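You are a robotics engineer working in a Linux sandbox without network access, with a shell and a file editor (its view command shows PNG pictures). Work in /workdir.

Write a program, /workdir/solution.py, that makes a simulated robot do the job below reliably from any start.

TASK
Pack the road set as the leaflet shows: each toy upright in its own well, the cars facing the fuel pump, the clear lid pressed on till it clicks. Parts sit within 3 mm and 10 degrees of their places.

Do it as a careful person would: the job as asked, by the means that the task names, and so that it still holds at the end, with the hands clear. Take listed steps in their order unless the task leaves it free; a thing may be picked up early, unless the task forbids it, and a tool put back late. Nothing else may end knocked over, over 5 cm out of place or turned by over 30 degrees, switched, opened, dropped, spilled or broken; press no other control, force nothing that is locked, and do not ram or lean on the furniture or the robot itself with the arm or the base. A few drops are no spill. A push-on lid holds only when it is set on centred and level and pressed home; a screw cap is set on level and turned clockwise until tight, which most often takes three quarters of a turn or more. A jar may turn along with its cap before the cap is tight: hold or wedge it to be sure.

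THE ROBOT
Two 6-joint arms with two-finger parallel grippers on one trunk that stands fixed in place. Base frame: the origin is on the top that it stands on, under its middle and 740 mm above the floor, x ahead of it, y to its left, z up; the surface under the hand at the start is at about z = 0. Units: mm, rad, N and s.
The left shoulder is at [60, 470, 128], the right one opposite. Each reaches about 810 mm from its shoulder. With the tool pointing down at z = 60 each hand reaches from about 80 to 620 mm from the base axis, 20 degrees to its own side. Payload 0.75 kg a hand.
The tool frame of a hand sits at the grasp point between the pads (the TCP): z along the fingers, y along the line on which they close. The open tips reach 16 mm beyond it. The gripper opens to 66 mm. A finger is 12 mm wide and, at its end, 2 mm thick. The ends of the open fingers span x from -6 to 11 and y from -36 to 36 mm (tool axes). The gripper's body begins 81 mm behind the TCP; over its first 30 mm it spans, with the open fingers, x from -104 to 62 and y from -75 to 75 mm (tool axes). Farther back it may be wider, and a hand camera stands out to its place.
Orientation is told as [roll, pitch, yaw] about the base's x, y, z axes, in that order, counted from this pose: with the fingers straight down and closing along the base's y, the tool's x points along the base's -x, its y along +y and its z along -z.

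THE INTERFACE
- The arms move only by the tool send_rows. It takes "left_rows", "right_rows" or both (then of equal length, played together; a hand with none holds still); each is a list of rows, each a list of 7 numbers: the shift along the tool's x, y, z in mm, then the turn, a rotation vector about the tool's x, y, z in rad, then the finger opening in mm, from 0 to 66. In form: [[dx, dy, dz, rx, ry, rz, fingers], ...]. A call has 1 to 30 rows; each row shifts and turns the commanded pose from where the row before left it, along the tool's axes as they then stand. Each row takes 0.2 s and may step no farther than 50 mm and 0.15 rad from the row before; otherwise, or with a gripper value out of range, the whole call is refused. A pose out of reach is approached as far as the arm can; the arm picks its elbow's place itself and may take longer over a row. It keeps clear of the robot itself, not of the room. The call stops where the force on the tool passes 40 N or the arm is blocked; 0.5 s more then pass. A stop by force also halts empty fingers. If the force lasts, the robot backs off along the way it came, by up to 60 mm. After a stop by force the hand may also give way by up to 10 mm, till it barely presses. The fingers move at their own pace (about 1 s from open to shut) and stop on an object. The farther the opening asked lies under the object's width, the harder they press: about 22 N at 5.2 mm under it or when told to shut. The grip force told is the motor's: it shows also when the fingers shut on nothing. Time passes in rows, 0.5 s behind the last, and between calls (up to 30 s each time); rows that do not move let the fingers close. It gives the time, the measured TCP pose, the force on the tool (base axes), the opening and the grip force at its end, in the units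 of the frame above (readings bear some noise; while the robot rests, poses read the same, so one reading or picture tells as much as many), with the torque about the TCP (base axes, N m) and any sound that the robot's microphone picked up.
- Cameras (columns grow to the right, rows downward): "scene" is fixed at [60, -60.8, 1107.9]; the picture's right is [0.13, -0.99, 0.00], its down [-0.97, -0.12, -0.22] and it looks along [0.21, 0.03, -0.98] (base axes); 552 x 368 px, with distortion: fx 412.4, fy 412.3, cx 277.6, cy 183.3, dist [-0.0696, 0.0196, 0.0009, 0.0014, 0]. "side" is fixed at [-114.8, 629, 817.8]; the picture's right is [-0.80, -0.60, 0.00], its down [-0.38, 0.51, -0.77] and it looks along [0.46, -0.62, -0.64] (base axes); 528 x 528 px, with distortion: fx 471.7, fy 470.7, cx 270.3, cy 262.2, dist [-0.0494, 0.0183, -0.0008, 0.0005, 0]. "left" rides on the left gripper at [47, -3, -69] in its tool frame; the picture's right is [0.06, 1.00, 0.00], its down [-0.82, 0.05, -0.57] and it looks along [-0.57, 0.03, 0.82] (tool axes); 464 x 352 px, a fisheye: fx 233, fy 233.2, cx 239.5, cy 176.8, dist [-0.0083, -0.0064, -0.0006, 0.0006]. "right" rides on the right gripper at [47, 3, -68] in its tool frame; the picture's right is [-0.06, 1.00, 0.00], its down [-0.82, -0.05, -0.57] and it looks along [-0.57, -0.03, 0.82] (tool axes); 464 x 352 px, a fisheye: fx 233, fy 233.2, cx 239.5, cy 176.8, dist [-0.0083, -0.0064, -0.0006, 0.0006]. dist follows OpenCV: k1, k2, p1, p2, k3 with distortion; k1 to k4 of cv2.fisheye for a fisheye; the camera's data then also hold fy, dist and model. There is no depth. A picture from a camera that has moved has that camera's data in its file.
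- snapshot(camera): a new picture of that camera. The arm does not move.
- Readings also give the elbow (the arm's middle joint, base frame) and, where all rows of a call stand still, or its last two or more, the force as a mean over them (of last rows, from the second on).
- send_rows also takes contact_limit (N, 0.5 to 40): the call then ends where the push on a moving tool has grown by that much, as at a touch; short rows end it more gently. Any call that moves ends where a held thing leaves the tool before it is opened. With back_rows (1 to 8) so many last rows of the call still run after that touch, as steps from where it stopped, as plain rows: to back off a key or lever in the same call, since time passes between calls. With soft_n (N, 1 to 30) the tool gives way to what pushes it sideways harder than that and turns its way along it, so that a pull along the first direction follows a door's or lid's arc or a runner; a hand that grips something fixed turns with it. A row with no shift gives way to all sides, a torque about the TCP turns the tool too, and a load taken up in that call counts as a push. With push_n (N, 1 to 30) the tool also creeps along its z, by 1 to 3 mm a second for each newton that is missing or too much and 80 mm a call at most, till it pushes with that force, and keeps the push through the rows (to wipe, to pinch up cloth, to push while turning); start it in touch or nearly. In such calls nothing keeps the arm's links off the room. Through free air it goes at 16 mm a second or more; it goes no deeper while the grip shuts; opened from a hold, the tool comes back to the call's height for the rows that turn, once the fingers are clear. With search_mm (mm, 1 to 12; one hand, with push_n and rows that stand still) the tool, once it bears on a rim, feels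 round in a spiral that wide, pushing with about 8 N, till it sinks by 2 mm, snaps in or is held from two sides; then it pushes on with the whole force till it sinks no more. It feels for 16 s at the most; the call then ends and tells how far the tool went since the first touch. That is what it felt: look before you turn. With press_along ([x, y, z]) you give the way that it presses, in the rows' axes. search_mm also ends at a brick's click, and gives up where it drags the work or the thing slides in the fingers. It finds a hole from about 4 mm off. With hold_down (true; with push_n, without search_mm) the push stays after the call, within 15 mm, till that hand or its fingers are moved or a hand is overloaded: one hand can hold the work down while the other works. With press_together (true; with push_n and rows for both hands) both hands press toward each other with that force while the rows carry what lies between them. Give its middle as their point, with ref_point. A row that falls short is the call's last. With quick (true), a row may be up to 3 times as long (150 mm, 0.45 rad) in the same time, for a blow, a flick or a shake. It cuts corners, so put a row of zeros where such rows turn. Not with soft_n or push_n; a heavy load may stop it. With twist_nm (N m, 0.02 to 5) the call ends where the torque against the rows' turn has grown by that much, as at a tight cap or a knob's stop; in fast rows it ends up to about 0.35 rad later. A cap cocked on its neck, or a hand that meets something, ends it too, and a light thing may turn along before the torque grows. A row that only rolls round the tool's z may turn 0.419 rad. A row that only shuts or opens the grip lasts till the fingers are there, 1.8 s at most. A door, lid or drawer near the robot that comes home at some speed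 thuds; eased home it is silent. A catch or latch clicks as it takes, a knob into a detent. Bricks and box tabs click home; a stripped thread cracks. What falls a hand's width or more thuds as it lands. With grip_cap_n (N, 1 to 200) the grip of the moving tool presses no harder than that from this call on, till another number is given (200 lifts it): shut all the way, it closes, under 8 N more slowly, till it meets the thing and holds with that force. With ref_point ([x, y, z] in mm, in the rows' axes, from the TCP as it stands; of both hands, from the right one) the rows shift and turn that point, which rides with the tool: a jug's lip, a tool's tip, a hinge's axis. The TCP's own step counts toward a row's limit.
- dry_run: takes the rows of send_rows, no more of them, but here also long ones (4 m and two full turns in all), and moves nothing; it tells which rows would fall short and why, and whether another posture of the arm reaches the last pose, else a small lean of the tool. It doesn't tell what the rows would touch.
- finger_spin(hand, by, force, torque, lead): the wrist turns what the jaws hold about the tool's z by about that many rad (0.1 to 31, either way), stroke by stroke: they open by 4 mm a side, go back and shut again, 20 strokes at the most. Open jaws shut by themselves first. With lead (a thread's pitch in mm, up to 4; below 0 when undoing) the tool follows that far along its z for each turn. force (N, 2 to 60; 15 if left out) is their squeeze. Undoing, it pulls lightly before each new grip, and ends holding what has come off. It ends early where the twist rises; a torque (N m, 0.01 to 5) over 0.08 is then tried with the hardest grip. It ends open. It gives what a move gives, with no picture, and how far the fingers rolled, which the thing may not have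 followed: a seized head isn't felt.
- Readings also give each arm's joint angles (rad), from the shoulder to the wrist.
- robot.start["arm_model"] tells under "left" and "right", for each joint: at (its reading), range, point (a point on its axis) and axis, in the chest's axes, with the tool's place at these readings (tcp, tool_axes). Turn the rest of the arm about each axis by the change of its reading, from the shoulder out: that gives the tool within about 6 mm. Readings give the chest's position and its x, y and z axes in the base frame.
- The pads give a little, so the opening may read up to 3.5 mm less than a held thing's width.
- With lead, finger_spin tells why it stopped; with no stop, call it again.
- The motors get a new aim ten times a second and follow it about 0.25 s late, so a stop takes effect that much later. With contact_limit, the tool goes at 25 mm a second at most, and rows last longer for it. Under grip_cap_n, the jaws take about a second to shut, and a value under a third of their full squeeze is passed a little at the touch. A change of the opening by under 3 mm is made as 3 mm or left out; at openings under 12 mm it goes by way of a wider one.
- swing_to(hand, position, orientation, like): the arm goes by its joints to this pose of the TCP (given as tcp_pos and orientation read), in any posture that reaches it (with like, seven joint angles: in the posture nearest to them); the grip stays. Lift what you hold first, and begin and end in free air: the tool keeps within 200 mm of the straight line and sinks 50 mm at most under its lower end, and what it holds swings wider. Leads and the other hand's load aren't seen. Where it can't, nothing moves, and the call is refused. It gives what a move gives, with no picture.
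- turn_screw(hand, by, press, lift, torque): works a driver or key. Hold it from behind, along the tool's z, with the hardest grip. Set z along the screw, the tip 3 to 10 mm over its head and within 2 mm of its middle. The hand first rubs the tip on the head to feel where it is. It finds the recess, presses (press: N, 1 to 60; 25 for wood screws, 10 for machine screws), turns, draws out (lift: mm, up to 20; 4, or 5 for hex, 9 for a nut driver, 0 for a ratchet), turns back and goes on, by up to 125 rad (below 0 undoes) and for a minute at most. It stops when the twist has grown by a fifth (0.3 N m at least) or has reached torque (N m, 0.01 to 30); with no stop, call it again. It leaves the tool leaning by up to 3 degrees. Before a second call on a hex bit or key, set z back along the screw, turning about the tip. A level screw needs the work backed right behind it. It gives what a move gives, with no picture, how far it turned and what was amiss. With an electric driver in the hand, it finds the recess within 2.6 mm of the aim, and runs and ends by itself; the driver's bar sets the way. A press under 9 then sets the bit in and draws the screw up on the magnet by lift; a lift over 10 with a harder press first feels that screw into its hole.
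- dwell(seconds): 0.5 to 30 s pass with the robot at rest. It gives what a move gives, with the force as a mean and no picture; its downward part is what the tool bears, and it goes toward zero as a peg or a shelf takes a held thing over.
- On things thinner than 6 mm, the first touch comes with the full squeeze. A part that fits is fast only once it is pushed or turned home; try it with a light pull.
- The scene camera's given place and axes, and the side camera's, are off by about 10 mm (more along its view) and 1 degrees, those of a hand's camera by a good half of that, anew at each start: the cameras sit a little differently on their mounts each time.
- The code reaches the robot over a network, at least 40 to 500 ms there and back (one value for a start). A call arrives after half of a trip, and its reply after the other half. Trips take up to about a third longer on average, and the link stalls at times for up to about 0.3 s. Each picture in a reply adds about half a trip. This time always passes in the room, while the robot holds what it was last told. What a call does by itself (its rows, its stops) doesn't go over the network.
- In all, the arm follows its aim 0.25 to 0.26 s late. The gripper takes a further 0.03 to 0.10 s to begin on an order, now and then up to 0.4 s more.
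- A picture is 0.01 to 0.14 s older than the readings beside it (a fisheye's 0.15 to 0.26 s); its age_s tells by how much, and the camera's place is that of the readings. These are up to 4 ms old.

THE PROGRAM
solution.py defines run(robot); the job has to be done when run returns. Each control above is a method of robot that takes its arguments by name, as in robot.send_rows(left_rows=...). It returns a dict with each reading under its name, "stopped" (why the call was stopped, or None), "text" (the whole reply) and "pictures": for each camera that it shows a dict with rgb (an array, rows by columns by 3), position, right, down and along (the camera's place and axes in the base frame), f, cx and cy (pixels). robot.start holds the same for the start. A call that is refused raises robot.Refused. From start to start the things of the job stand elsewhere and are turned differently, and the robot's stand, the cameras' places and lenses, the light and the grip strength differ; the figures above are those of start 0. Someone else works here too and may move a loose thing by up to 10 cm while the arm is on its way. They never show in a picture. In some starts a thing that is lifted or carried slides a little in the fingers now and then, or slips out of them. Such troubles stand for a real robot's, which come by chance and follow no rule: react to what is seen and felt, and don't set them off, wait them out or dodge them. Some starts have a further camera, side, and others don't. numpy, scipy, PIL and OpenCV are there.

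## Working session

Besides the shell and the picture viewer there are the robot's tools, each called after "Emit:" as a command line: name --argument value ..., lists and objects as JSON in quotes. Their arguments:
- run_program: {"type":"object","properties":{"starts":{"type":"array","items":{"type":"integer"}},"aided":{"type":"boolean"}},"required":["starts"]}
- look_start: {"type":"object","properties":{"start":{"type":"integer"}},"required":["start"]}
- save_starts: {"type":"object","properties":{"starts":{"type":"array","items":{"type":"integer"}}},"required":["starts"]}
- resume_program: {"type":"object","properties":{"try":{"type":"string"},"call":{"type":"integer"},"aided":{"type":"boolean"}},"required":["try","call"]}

Start 0 reads:
time: 0.0
left_tcp_pos: [394.2, 470.7, 202.1]
left_orientation: [0.002, 0.019, -0.004]
left_contact_force: [-0.4, -0.1, -0.2]
left_wrist_torque: [-0.01, 0.01, 0.03]
left_width: 66.0
left_grasp_force: 0.1
left_joint angles: [-0.002, -0.065, 0.0, 1.735, -0.002, 1.492, -0.005]
left_elbow: [100.0, 470.0, 431.0]
right_tcp_pos: [308.7, -390.7, 333.9]
right_orientation: [-0.003, 0.016, 0.002]
right_contact_force: [0.0, 0.6, 0.6]
right_wrist_torque: [-0.01, 0.02, -0.01]
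right_width: 66.0
right_grasp_force: 0.1
right_joint angles: [0.307, -0.257, 0.0, 1.487, 0.002, 1.929, 0.305]
right_elbow: [41.9, -476.0, 433.0]
chest position: [0.0, 0.0, 128.0]
chest axes: [[1.0, 0.0004, 0.0], [-0.0004, 1.0, 0.0], [0.0, 0.0, 1.0]]
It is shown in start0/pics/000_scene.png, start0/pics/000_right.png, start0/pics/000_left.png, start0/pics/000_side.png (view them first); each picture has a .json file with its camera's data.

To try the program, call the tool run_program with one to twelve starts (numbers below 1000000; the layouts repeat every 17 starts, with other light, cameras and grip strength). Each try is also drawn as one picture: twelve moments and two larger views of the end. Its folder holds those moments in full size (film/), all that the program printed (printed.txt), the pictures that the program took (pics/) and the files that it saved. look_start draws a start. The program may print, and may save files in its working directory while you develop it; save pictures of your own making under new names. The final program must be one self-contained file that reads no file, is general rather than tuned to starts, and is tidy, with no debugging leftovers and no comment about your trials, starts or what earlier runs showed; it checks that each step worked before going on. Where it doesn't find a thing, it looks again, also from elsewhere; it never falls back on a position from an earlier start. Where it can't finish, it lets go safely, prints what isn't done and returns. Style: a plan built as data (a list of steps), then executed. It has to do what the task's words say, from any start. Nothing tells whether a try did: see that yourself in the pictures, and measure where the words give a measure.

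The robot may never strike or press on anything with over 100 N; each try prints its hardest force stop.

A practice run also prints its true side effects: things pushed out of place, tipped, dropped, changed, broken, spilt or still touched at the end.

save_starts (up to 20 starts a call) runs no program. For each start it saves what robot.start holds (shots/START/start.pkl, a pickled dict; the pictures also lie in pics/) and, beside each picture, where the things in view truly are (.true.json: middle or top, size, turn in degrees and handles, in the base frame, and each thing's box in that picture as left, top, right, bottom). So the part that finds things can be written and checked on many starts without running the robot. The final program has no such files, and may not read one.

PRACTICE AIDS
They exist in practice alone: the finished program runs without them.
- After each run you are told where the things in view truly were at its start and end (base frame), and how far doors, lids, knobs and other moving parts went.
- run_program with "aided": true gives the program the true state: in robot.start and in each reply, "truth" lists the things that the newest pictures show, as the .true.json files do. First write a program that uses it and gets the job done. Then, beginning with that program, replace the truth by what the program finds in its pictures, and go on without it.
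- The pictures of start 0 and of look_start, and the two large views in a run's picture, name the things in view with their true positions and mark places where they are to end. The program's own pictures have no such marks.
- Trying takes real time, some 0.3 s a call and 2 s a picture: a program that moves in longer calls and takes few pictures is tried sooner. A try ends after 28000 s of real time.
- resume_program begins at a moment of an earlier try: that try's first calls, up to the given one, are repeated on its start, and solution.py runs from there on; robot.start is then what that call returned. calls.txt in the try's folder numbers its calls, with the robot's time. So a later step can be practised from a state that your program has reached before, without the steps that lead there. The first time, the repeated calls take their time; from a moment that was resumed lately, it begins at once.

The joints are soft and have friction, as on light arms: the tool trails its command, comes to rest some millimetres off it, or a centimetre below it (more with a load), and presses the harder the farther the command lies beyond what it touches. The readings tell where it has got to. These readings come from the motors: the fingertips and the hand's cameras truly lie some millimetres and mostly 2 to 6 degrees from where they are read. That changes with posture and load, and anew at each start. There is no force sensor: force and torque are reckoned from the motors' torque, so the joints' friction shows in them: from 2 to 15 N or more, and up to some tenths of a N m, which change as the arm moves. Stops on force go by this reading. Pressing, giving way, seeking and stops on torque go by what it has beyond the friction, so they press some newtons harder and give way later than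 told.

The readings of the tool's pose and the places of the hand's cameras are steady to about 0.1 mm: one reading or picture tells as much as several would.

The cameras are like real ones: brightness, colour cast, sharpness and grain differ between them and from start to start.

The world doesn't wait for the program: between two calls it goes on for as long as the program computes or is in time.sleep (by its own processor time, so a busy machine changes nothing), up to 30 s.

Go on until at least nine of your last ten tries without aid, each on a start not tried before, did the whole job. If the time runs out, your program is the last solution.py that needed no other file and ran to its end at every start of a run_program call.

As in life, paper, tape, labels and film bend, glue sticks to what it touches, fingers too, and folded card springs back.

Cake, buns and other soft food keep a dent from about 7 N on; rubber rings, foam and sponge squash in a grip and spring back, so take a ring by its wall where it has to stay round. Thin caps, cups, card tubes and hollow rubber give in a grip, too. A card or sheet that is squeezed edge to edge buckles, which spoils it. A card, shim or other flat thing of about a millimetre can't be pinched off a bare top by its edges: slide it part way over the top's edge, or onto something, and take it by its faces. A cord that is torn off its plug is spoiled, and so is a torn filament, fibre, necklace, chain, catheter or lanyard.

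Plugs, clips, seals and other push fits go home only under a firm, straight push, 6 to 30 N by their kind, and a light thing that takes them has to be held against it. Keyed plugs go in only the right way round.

```bash
cd /workdir; ls -laR . | head -60; cat start0/pics/*.json
```

```text
.:
total 16
drwxr-xr-x  4 agent agent 4096 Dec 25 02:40 .
drwxr-xr-x 22 root  root  4096 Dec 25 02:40 ..
drwxr-xr-x  2 agent agent 4096 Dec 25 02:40 pics
drwxr-xr-x  3 agent agent 4096 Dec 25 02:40 start0

./pics:
total 8
drwxr-xr-x 2 agent agent 4096 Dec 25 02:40 .
drwxr-xr-x 4 agent agent 4096 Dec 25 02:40 ..

./start0:
total 12
drwxr-xr-x 3 agent agent 4096 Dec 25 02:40 .
drwxr-xr-x 4 agent agent 4096 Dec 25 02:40 ..
drwxr-xr-x 2 agent agent 4096 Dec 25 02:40 pics

./start0/pics:
total 1140
drwxr-xr-x 2 agent agent   4096 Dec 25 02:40 .
drwxr-xr-x 3 agent agent   4096 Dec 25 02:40 ..
-rw-r--r-- 1 agent agent    272 Jan  1  1970 000_left.json
-rw-r--r-- 1 agent agent 183971 Jan  1  1970 000_left.png
-rw-r--r-- 1 agent agent    276 Jan  1  1970 000_right.json
-rw-r--r-- 1 agent agent 246810 Jan  1  1970 000_right.png
-rw-r--r-- 1 agent agent    272 Jan  1  1970 000_scene.json
-rw-r--r-- 1 agent agent 345580 Jan  1  1970 000_scene.png
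-rw-r--r-- 1 agent agent    276 Jan  1  1970 000_side.json
-rw-r--r-- 1 agent agent 357953 Jan  1  1970 000_side.png
{"position": [347.9, 468.7, 271.6], "right": [-0.0556, 0.9984, 0.001], "down": [0.8288, 0.0457, 0.5576], "along": [0.5567, 0.0318, -0.8301], "f": 233.0, "cx": 239.5, "cy": 176.8, "fy": 233.2, "dist": [-0.0083, -0.0064, -0.0006, 0.0006], "model": "fisheye", "age_s": 0.197}{"position": [262.8, -388.0, 403.2], "right": [0.0579, 0.9983, -0.0065], "down": [0.8269, -0.0443, 0.5605], "along": [0.5592, -0.0379, -0.8281], "f": 233.0, "cx": 239.5, "cy": 176.8, "fy": 233.2, "dist": [-0.0083, -0.0064, -0.0006, 0.0006], "model": "fisheye", "age_s": 0.243}{"position": [60.0, -60.8, 1107.9], "right": [0.1266, -0.992, 0.0], "down": [-0.9687, -0.1236, -0.2154], "along": [0.2137, 0.0273, -0.9765], "f": 412.4, "cx": 277.6, "cy": 183.3, "fy": 412.3, "dist": [-0.0696, 0.0196, 0.0009, 0.0014, 0], "model": "radial", "age_s": 0.097}{"position": [-114.8, 629.0, 817.8], "right": [-0.8004, -0.5994, 0.0], "down": [-0.3816, 0.5096, -0.7711], "along": [0.4622, -0.6172, -0.6367], "f": 471.7, "cx": 270.3, "cy": 262.2, "fy": 470.7, "dist": [-0.0494, 0.0183, -0.0008, 0.0005, 0], "model": "radial", "age_s": 0.111}
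```

View /workdir/start0/pics/000_scene.png

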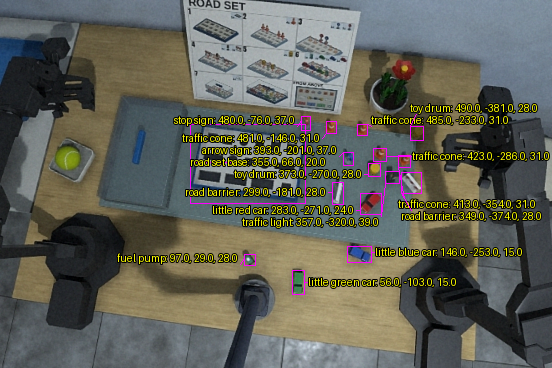

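View /workdir/start0/pics/000_side.png

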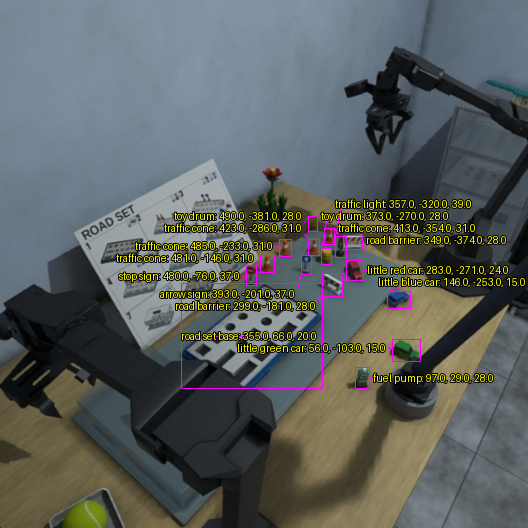

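View /workdir/start0/pics/000_left.png

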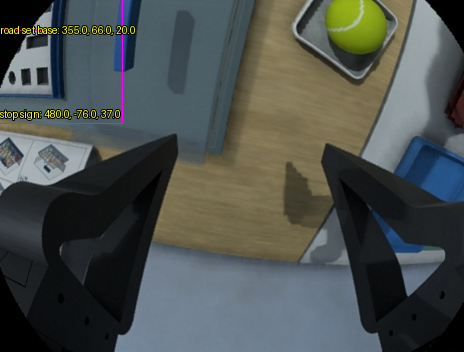

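View /workdir/start0/pics/000_right.png

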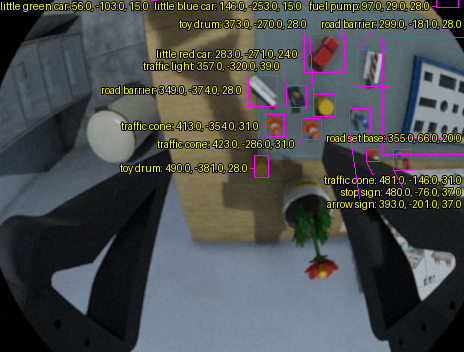

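Emit:
save_starts --starts '[0,1,2,3,4,5,6,7,8,9,10,11,12,13,14,15,16]'

```text
shots/0: start.pkl, pics/000_scene.true.json, pics/000_right.true.json, pics/000_left.true.json, pics/000_side.true.json
shots/1: start.pkl, pics/000_scene.true.json, pics/000_right.true.json, pics/000_left.true.json, pics/000_side.true.json
shots/2: start.pkl, pics/000_scene.true.json, pics/000_right.true.json, pics/000_left.true.json, pics/000_side.true.json
shots/3: start.pkl, pics/000_scene.true.json, pics/000_right.true.json, pics/000_left.true.json, pics/000_side.true.json
shots/4: start.pkl, pics/000_scene.true.json, pics/000_right.true.json, pics/000_left.true.json, pics/000_side.true.json
shots/5: start.pkl, pics/000_scene.true.json, pics/000_right.true.json, pics/000_left.true.json, pics/000_side.true.json
shots/6: start.pkl, pics/000_scene.true.json, pics/000_right.true.json, pics/000_left.true.json, pics/000_side.true.json
shots/7: start.pkl, pics/000_scene.true.json, pics/000_right.true.json, pics/000_left.true.json, pics/000_side.true.json
shots/8: start.pkl, pics/000_scene.true.json, pics/000_right.true.json, pics/000_left.true.json, pics/000_side.true.json
shots/9: start.pkl, pics/000_scene.true.json, pics/000_right.true.json, pics/000_left.true.json, pics/000_side.true.json
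shots/10: start.pkl, pics/000_scene.true.json, pics/000_right.true.json, pics/000_left.true.json, pics/000_side.true.json
shots/11: start.pkl, pics/000_scene.true.json, pics/000_right.true.json, pics/000_left.true.json, pics/000_side.true.json
shots/12: start.pkl, pics/000_scene.true.json, pics/000_right.true.json, pics/000_left.true.json, pics/000_side.true.json
shots/13: start.pkl, pics/000_scene.true.json, pics/000_right.true.json, pics/000_left.true.json, pics/000_side.true.json
shots/14: start.pkl, pics/000_scene.true.json, pics/000_right.true.json, pics/000_left.true.json, pics/000_side.true.json
shots/15: start.pkl, pics/000_scene.true.json, pics/000_right.true.json, pics/000_left.true.json, pics/000_side.true.json
shots/16: start.pkl, pics/000_scene.true.json, pics/000_right.true.json, pics/000_left.true.json, pics/000_side.true.json
```

```bash
cd /workdir; nproc; free -g; python3 -c "import sys,cv2,scipy,numpy,PIL;print(sys.version,cv2.__version__,scipy.__version__,numpy.__version__,PIL.__version__)"; pip list 2>/dev/null | head -50; which gcc g++ clang
```

```text
2
               total        used        free      shared  buff/cache   available
Mem:               3           0           3           0           0           3
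Swap:              0           0           0
3.13.15 (main, Aug  5 2026, 12:25:43) [GCC 15.3.0] 4.12.0 1.16.1 2.3.5 12.3.0which: no gcc in (/usr/local/sbin:/usr/local/bin:/usr/sbin:/usr/bin:/sbin:/bin)
which: no g++ in (/usr/local/sbin:/usr/local/bin:/usr/sbin:/usr/bin:/sbin:/bin)
which: no clang in (/usr/local/sbin:/usr/local/bin:/usr/sbin:/usr/bin:/sbin:/bin)
```

```bash
cd /workdir; ls -R shots/0 shots/1; cat shots/0/pics/000_scene.true.json; echo; cat shots/0/pics/000_left.true.json; python3 -c "
import pickle
s=pickle.load(open('shots/0/start.pkl','rb'))
for k,v in s.items():
    if k=='pictures':
        for c,p in v.items(): print(c,{a:(b if a!='rgb' else b.shape) for a,b in p.items()})
    else: print(k,':',v)
"; python3 -c "
import importlib.metadata as m
print([ (d.name,d.version) for d in m.distributions()])"
```

```text
shots/0:
pics
start.pkl

shots/0/pics:
000_left.json
000_left.png
000_left.true.json
000_right.json
000_right.png
000_right.true.json
000_scene.json
000_scene.png
000_scene.true.json
000_side.json
000_side.png
000_side.true.json

shots/1:
pics
start.pkl

shots/1/pics:
000_left.json
000_left.png
000_left.true.json
000_right.json
000_right.png
000_right.true.json
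000_scene.json
000_scene.png
000_scene.true.json
000_side.json
000_side.png
000_side.true.json
{"time_s": 0.0, "things": [{"name": "road set base", "centre": [355.0, 66.0, 20.0], "size": [290.0, 180.0, 22.0], "yaw": -91.0, "tilt": 0, "foot_top_z": [9.0, 31.0], "box": [190, 124, 305, 203]}, {"name": "traffic cone", "centre": [481.0, -146.0, 31.0], "size": [26.0, 26.0, 44.0], "yaw": -87.0, "tilt": 0, "foot_top_z": [9.0, 53.0], "box": [326, 121, 336, 133]}, {"name": "traffic cone", "centre": [485.0, -233.0, 31.0], "size": [26.0, 26.0, 44.0], "yaw": -176.0, "tilt": 0, "foot_top_z": [9.0, 53.0], "box": [357, 124, 367, 135]}, {"name": "traffic cone", "centre": [423.0, -286.0, 31.0], "size": [26.0, 26.0, 44.0], "yaw": 145.0, "tilt": 0, "foot_top_z": [9.0, 53.0], "box": [373, 148, 386, 161]}, {"name": "traffic cone", "centre": [413.0, -354.0, 31.0], "size": [26.0, 26.0, 44.0], "yaw": -153.0, "tilt": 0, "foot_top_z": [9.0, 53.0], "box": [398, 155, 410, 167]}, {"name": "stop sign", "centre": [480.0, -76.0, 37.0], "size": [25.0, 23.0, 55.0], "yaw": 21.0, "tilt": 0, "foot_top_z": [9.0, 65.0], "box": [301, 116, 310, 130]}, {"name": "arrow sign", "centre": [393.0, -201.0, 37.0], "size": [25.0, 23.0, 55.0], "yaw": 36.0, "tilt": 0, "foot_top_z": [9.0, 65.0], "box": [343, 152, 353, 165]}, {"name": "road barrier", "centre": [299.0, -181.0, 28.0], "size": [52.0, 18.0, 38.0], "yaw": 173.0, "tilt": 0, "foot_top_z": [9.0, 47.0], "box": [332, 182, 343, 204]}, {"name": "toy drum", "centre": [373.0, -270.0, 28.0], "size": [26.0, 26.0, 38.0], "yaw": -91.0, "tilt": 0, "foot_top_z": [9.0, 47.0], "box": [368, 163, 380, 176]}, {"name": "road barrier", "centre": [349.0, -374.0, 28.0], "size": [52.0, 18.0, 38.0], "yaw": 43.0, "tilt": 0, "foot_top_z": [9.0, 47.0], "box": [401, 172, 421, 193]}, {"name":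 "toy drum", "centre": [490.0, -381.0, 28.0], "size": [26.0, 26.0, 38.0], "yaw": 11.0, "tilt": 0, "foot_top_z": [9.0, 47.0], "box": [410, 126, 423, 140]}, {"name": "traffic light", "centre": [357.0, -320.0, 39.0], "size": [21.0, 21.0, 59.0], "yaw": 15.0, "tilt": 0, "foot_top_z": [9.0, 68.0], "box": [385, 171, 399, 183]}, {"name": "little red car", "centre": [283.0, -271.0, 24.0], "size": [58.0, 26.0, 29.0], "yaw": 142.0, "tilt": 0, "foot_top_z": [9.0, 38.0], "box": [360, 193, 381, 214]}, {"name": "little blue car", "centre": [146.0, -253.0, 15.0], "size": [58.0, 26.0, 29.0], "yaw": -110.0, "tilt": 0, "foot_top_z": [0.0, 29.0], "box": [347, 246, 371, 262]}, {"name": "little green car", "centre": [56.0, -103.0, 15.0], "size": [58.0, 26.0, 29.0], "yaw": -176.0, "tilt": 0, "foot_top_z": [0.0, 29.0], "box": [292, 270, 304, 294]}, {"name": "fuel pump", "centre": [97.0, 29.0, 28.0], "size": [24.0, 18.0, 55.0], "yaw": -136.0, "tilt": 0, "foot_top_z": [0.0, 55.0], "box": [244, 254, 255, 265]}]}
{"time_s": 0.0, "things": [{"name": "road set base", "centre": [355.0, 66.0, 20.0], "size": [290.0, 180.0, 22.0], "yaw": -91.0, "tilt": 0, "foot_top_z": [9.0, 31.0], "box": [-15, -57, 122, 123]}, {"name": "traffic cone", "centre": [481.0, -146.0, 31.0], "size": [26.0, 26.0, 44.0], "yaw": -87.0, "tilt": 0, "foot_top_z": [9.0, 53.0]}, {"name": "traffic cone", "centre": [485.0, -233.0, 31.0], "size": [26.0, 26.0, 44.0], "yaw": -176.0, "tilt": 0, "foot_top_z": [9.0, 53.0]}, {"name": "traffic cone", "centre": [423.0, -286.0, 31.0], "size": [26.0, 26.0, 44.0], "yaw": 145.0, "tilt": 0, "foot_top_z": [9.0, 53.0]}, {"name": "traffic cone", "centre": [413.0, -354.0, 31.0], "size": [26.0, 26.0, 44.0], "yaw": -153.0, "tilt": 0, "foot_top_z": [9.0, 53.0]}, {"name": "stop sign", "centre": [480.0, -76.0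, 37.0], "size": [25.0, 23.0, 55.0], "yaw": 21.0, "tilt": 0, "foot_top_z": [9.0, 65.0], "box": [-15, 107, -11, 117]}, {"name": "arrow sign", "centre": [393.0, -201.0, 37.0], "size": [25.0, 23.0, 55.0], "yaw": 36.0, "tilt": 0, "foot_top_z": [9.0, 65.0]}, {"name": "road barrier", "centre": [299.0, -181.0, 28.0], "size": [52.0, 18.0, 38.0], "yaw": 173.0, "tilt": 0, "foot_top_z": [9.0, 47.0]}, {"name": "toy drum", "centre": [373.0, -270.0, 28.0], "size": [26.0, 26.0, 38.0], "yaw": -91.0, "tilt": 0, "foot_top_z": [9.0, 47.0]}, {"name": "road barrier", "centre": [349.0, -374.0, 28.0], "size": [52.0, 18.0, 38.0], "yaw": 43.0, "tilt": 0, "foot_top_z": [9.0, 47.0]}, {"name": "toy drum", "centre": [490.0, -381.0, 28.0], "size": [26.0, 26.0, 38.0], "yaw": 11.0, "tilt": 0, "foot_top_z": [9.0, 47.0]}, {"name": "traffic light", "centre": [357.0, -320.0, 39.0], "size": [21.0, 21.0, 59.0], "yaw": 15.0, "tilt": 0, "foot_top_z": [9.0, 68.0]}, {"name": "little red car", "centre": [283.0, -271.0, 24.0], "size": [58.0, 26.0, 29.0], "yaw": 142.0, "tilt": 0, "foot_top_z": [9.0, 38.0]}, {"name": "little blue car", "centre": [146.0, -253.0, 15.0], "size": [58.0, 26.0, 29.0], "yaw": -110.0, "tilt": 0, "foot_top_z": [0.0, 29.0]}, {"name": "little green car", "centre": [56.0, -103.0, 15.0], "size": [58.0, 26.0, 29.0], "yaw": -176.0, "tilt": 0, "foot_top_z": [0.0, 29.0]}, {"name": "fuel pump", "centre": [97.0, 29.0, 28.0], "size": [24.0, 18.0, 55.0], "yaw": -136.0, "tilt": 0, "foot_top_z": [0.0, 55.0]}]}stopped : None
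text : time: 0.0
left_tcp_pos: [394.2, 470.7, 202.1]
left_orientation: [0.002, 0.019, -0.004]
left_contact_force: [-0.4, -0.1, -0.2]
left_wrist_torque: [-0.01, 0.01, 0.03]
left_width: 66.0
left_grasp_force: 0.1
left_joint angles: [-0.002, -0.065, 0.0, 1.735, -0.002, 1.492, -0.005]
left_elbow: [100.0, 470.0, 431.0]
right_tcp_pos: [308.7, -390.7, 333.9]
right_orientation: [-0.003, 0.016, 0.002]
right_contact_force: [0.0, 0.6, 0.6]
right_wrist_torque: [-0.01, 0.02, -0.01]
right_width: 66.0
right_grasp_force: 0.1
right_joint angles: [0.307, -0.257, 0.0, 1.487, 0.002, 1.929, 0.305]
right_elbow: [41.9, -476.0, 433.0]
chest position: [0.0, 0.0, 128.0]
chest axes: [[1.0, 0.0004, 0.0], [-0.0004, 1.0, 0.0], [0.0, 0.0, 1.0]]
time : 0.0
left_tcp_pos : [394.2, 470.7, 202.1]
left_orientation : [0.002, 0.019, -0.004]
left_contact_force : [-0.4, -0.1, -0.2]
left_wrist_torque : [-0.01, 0.01, 0.03]
left_width : 66.0
left_grasp_force : 0.1
left_joint angles : [-0.002, -0.065, 0.0, 1.735, -0.002, 1.492, -0.005]
left_elbow : [100.0, 470.0, 431.0]
right_tcp_pos : [308.7, -390.7, 333.9]
right_orientation : [-0.003, 0.016, 0.002]
right_contact_force : [0.0, 0.6, 0.6]
right_wrist_torque : [-0.01, 0.02, -0.01]
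right_width : 66.0
right_grasp_force : 0.1
right_joint angles : [0.307, -0.257, 0.0, 1.487, 0.002, 1.929, 0.305]
right_elbow : [41.9, -476.0, 433.0]
chest position : [0.0, 0.0, 128.0]
chest axes : [[1.0, 0.0004, 0.0], [-0.0004, 1.0, 0.0], [0.0, 0.0, 1.0]]
scene {'position': array([  60. ,  -60.8, 1107.9]), 'right': array([ 0.1266, -0.992 ,  0.    ]), 'down': array([-0.9687, -0.1236, -0.2154]), 'along': array([ 0.2137,  0.0273, -0.9765]), 'f': 412.4, 'cx': 277.6, 'cy': 183.3, 'fy': 412.3, 'dist': array([-0.0696,  0.0196,  0.0009,  0.0014,  0.    ]), 'model': 'radial', 'age_s': 0.097, 'rgb': (368, 552, 3)}
right {'position': array([ 262.8, -388. ,  403.2]), 'right': array([ 0.0579,  0.9983, -0.0065]), 'down': array([ 0.8269, -0.0443,  0.5605]), 'along': array([ 0.5592, -0.0379, -0.8281]), 'f': 233.0, 'cx': 239.5, 'cy': 176.8, 'fy': 233.2, 'dist': array([-0.0083, -0.0064, -0.0006,  0.0006]), 'model': 'fisheye', 'age_s': 0.243, 'rgb': (352, 464, 3)}
left {'position': array([347.9, 468.7, 271.6]), 'right': array([-0.0556,  0.9984,  0.001 ]), 'down': array([0.8288, 0.0457, 0.5576]), 'along': array([ 0.5567,  0.0318, -0.8301]), 'f': 233.0, 'cx': 239.5, 'cy': 176.8, 'fy': 233.2, 'dist': array([-0.0083, -0.0064, -0.0006,  0.0006]), 'model': 'fisheye', 'age_s': 0.197, 'rgb': (352, 464, 3)}
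side {'position': array([-114.8,  629. ,  817.8]), 'right': array([-0.8004, -0.5994,  0.    ]), 'down': array([-0.3816,  0.5096, -0.7711]), 'along': array([ 0.4622, -0.6172, -0.6367]), 'f': 471.7, 'cx': 270.3, 'cy': 262.2, 'fy': 470.7, 'dist': array([-0.0494,  0.0183, -0.0008,  0.0005,  0.    ]), 'model': 'radial', 'age_s': 0.111, 'rgb': (528, 528, 3)}
arm_model : {'left': {'at': [-0.00105, -0.06493, 0.0, 1.73416, -0.0014, 1.49261, -0.00559], 'range': [[-3.05433, 3.05433], [-1.81514, 1.22173], [0.0, 0.0], [0.03491, 3.10669], [-3.05433, 3.05433], [-1.8326, 2.19911], [-3.05433, 3.05433]], 'point': [[60.0, 470.0, -48.0], [60.0, 470.0, 0.0], [60.0, 470.0, 0.0], [100.0, 470.0, 303.3], [299.0, 470.3, 283.6], [398.5, 470.4, 273.8], [396.4, 470.5, 169.1]], 'axis': [[0.0, 0.0, -1.0], [-0.0011, 1.0, 0.0], [0.0, 0.0, 0.0], [-0.0011, 1.0, 0.0], [-0.9952, -0.0011, 0.0982], [-0.001, 1.0, 0.0013], [0.0202, -0.0013, 0.9998]], 'slides': [False, False, False, False, False, False, False], 'tcp': [394.6, 470.6, 74.1], 'tool_axes': [[-0.9998, 0.0037, 0.0194], [0.0037, 1.0, 0.0012], [-0.0194, 0.0013, -0.9998]]}, 'right': {'at': [0.30805, -0.25674, 0.0, 1.48685, 0.00122, 1.92911, 0.30596], 'range': [[-3.05433, 3.05433], [-1.81514, 1.22173], [0.0, 0.0], [0.03491, 3.10669], [-3.05433, 3.05433], [-1.8326, 2.19911], [-3.05433, 3.05433]], 'point': [[60.0, -470.0, -48.0], [60.0, -470.0, 0.0], [60.0, -470.0, 0.0], [42.3, -475.6, 305.3], [221.9, -418.5, 372.2], [311.7, -389.9, 405.6], [310.0, -390.4, 300.8]], 'axis': [[0.0, 0.0, 1.0], [-0.3032, 0.9529, 0.0], [0.0, 0.0, 0.0], [-0.3032, 0.9529, 0.0], [0.8982, 0.2857, 0.3342], [-0.3035, 0.9528, 0.0011], [-0.0171, -0.0043, -0.9998]], 'slides': [False, False, False, False, False, False, False], 'tcp': [308.4, -390.8, 205.9], 'tool_axes': [[-0.9999, -0.0016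, 0.0163], [-0.0017, 1.0, -0.0043], [-0.0163, -0.0043, -0.9999]]}}
[('opencv-python-headless', '4.12.0.88'), ('PyOpenGL', '3.1.10'), ('scipy', '1.16.1'), ('pillow', '12.3.0'), ('fsspec', '2024.12.0'), ('numpy', '2.3.5'), ('absl-py', '2.2.2'), ('glfw', '2.10.0'), ('mujoco', '3.10.0'), ('etils', '1.12.0'), ('typing_extensions', '4.15.0'), ('importlib_resources', '6.4.4'), ('zipp', '3.21.0')]
```

```bash
cd /workdir; mkdir -p v; cat > mont.py <<'E'
import sys,cv2,numpy as np
def mont(files,out,cols=2,scale=1.0,crop=None,labels=None):
    ims=[]
    for i,f in enumerate(files):
        im=cv2.imread(f) if isinstance(f,str) else f
        if crop: im=im[crop[1]:crop[3],crop[0]:crop[2]]
        im=cv2.resize(im,None,fx=scale,fy=scale,interpolation=cv2.INTER_CUBIC)
        if labels: cv2.putText(im,str(labels[i]),(4,16),0,0.55,(0,255,255),1)
        ims.append(im)
    h=max(i.shape[0] for i in ims);w=max(i.shape[1] for i in ims)
    rows=(len(ims)+cols-1)//cols
    o=np.zeros((rows*h,cols*w,3),np.uint8)
    for k,im in enumerate(ims):
        o[k//cols*h:k//cols*h+im.shape[0],k%cols*w:k%cols*w+im.shape[1]]=im
    cv2.imwrite(out,o)
E
python3 -c "
from mont import *
mont(['shots/0/pics/000_scene.png'],'v/a.png',1,3)
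mont([f'shots/{i}/pics/000_scene.png' for i in range(1,10)],'v/b.png',3,1,labels=range(1,10))
mont([f'shots/{i}/pics/000_scene.png' for i in range(10,17)],'v/c.png',3,1,labels=range(10,17))
"; ls shots/*/pics/000_side.png
```

```text
shots/0/pics/000_side.png
shots/1/pics/000_side.png
shots/10/pics/000_side.png
shots/11/pics/000_side.png
shots/12/pics/000_side.png
shots/13/pics/000_side.png
shots/14/pics/000_side.png
shots/15/pics/000_side.png
shots/16/pics/000_side.png
shots/2/pics/000_side.png
shots/3/pics/000_side.png
shots/4/pics/000_side.png
shots/5/pics/000_side.png
shots/6/pics/000_side.png
shots/7/pics/000_side.png
shots/8/pics/000_side.png
shots/9/pics/000_side.png
```

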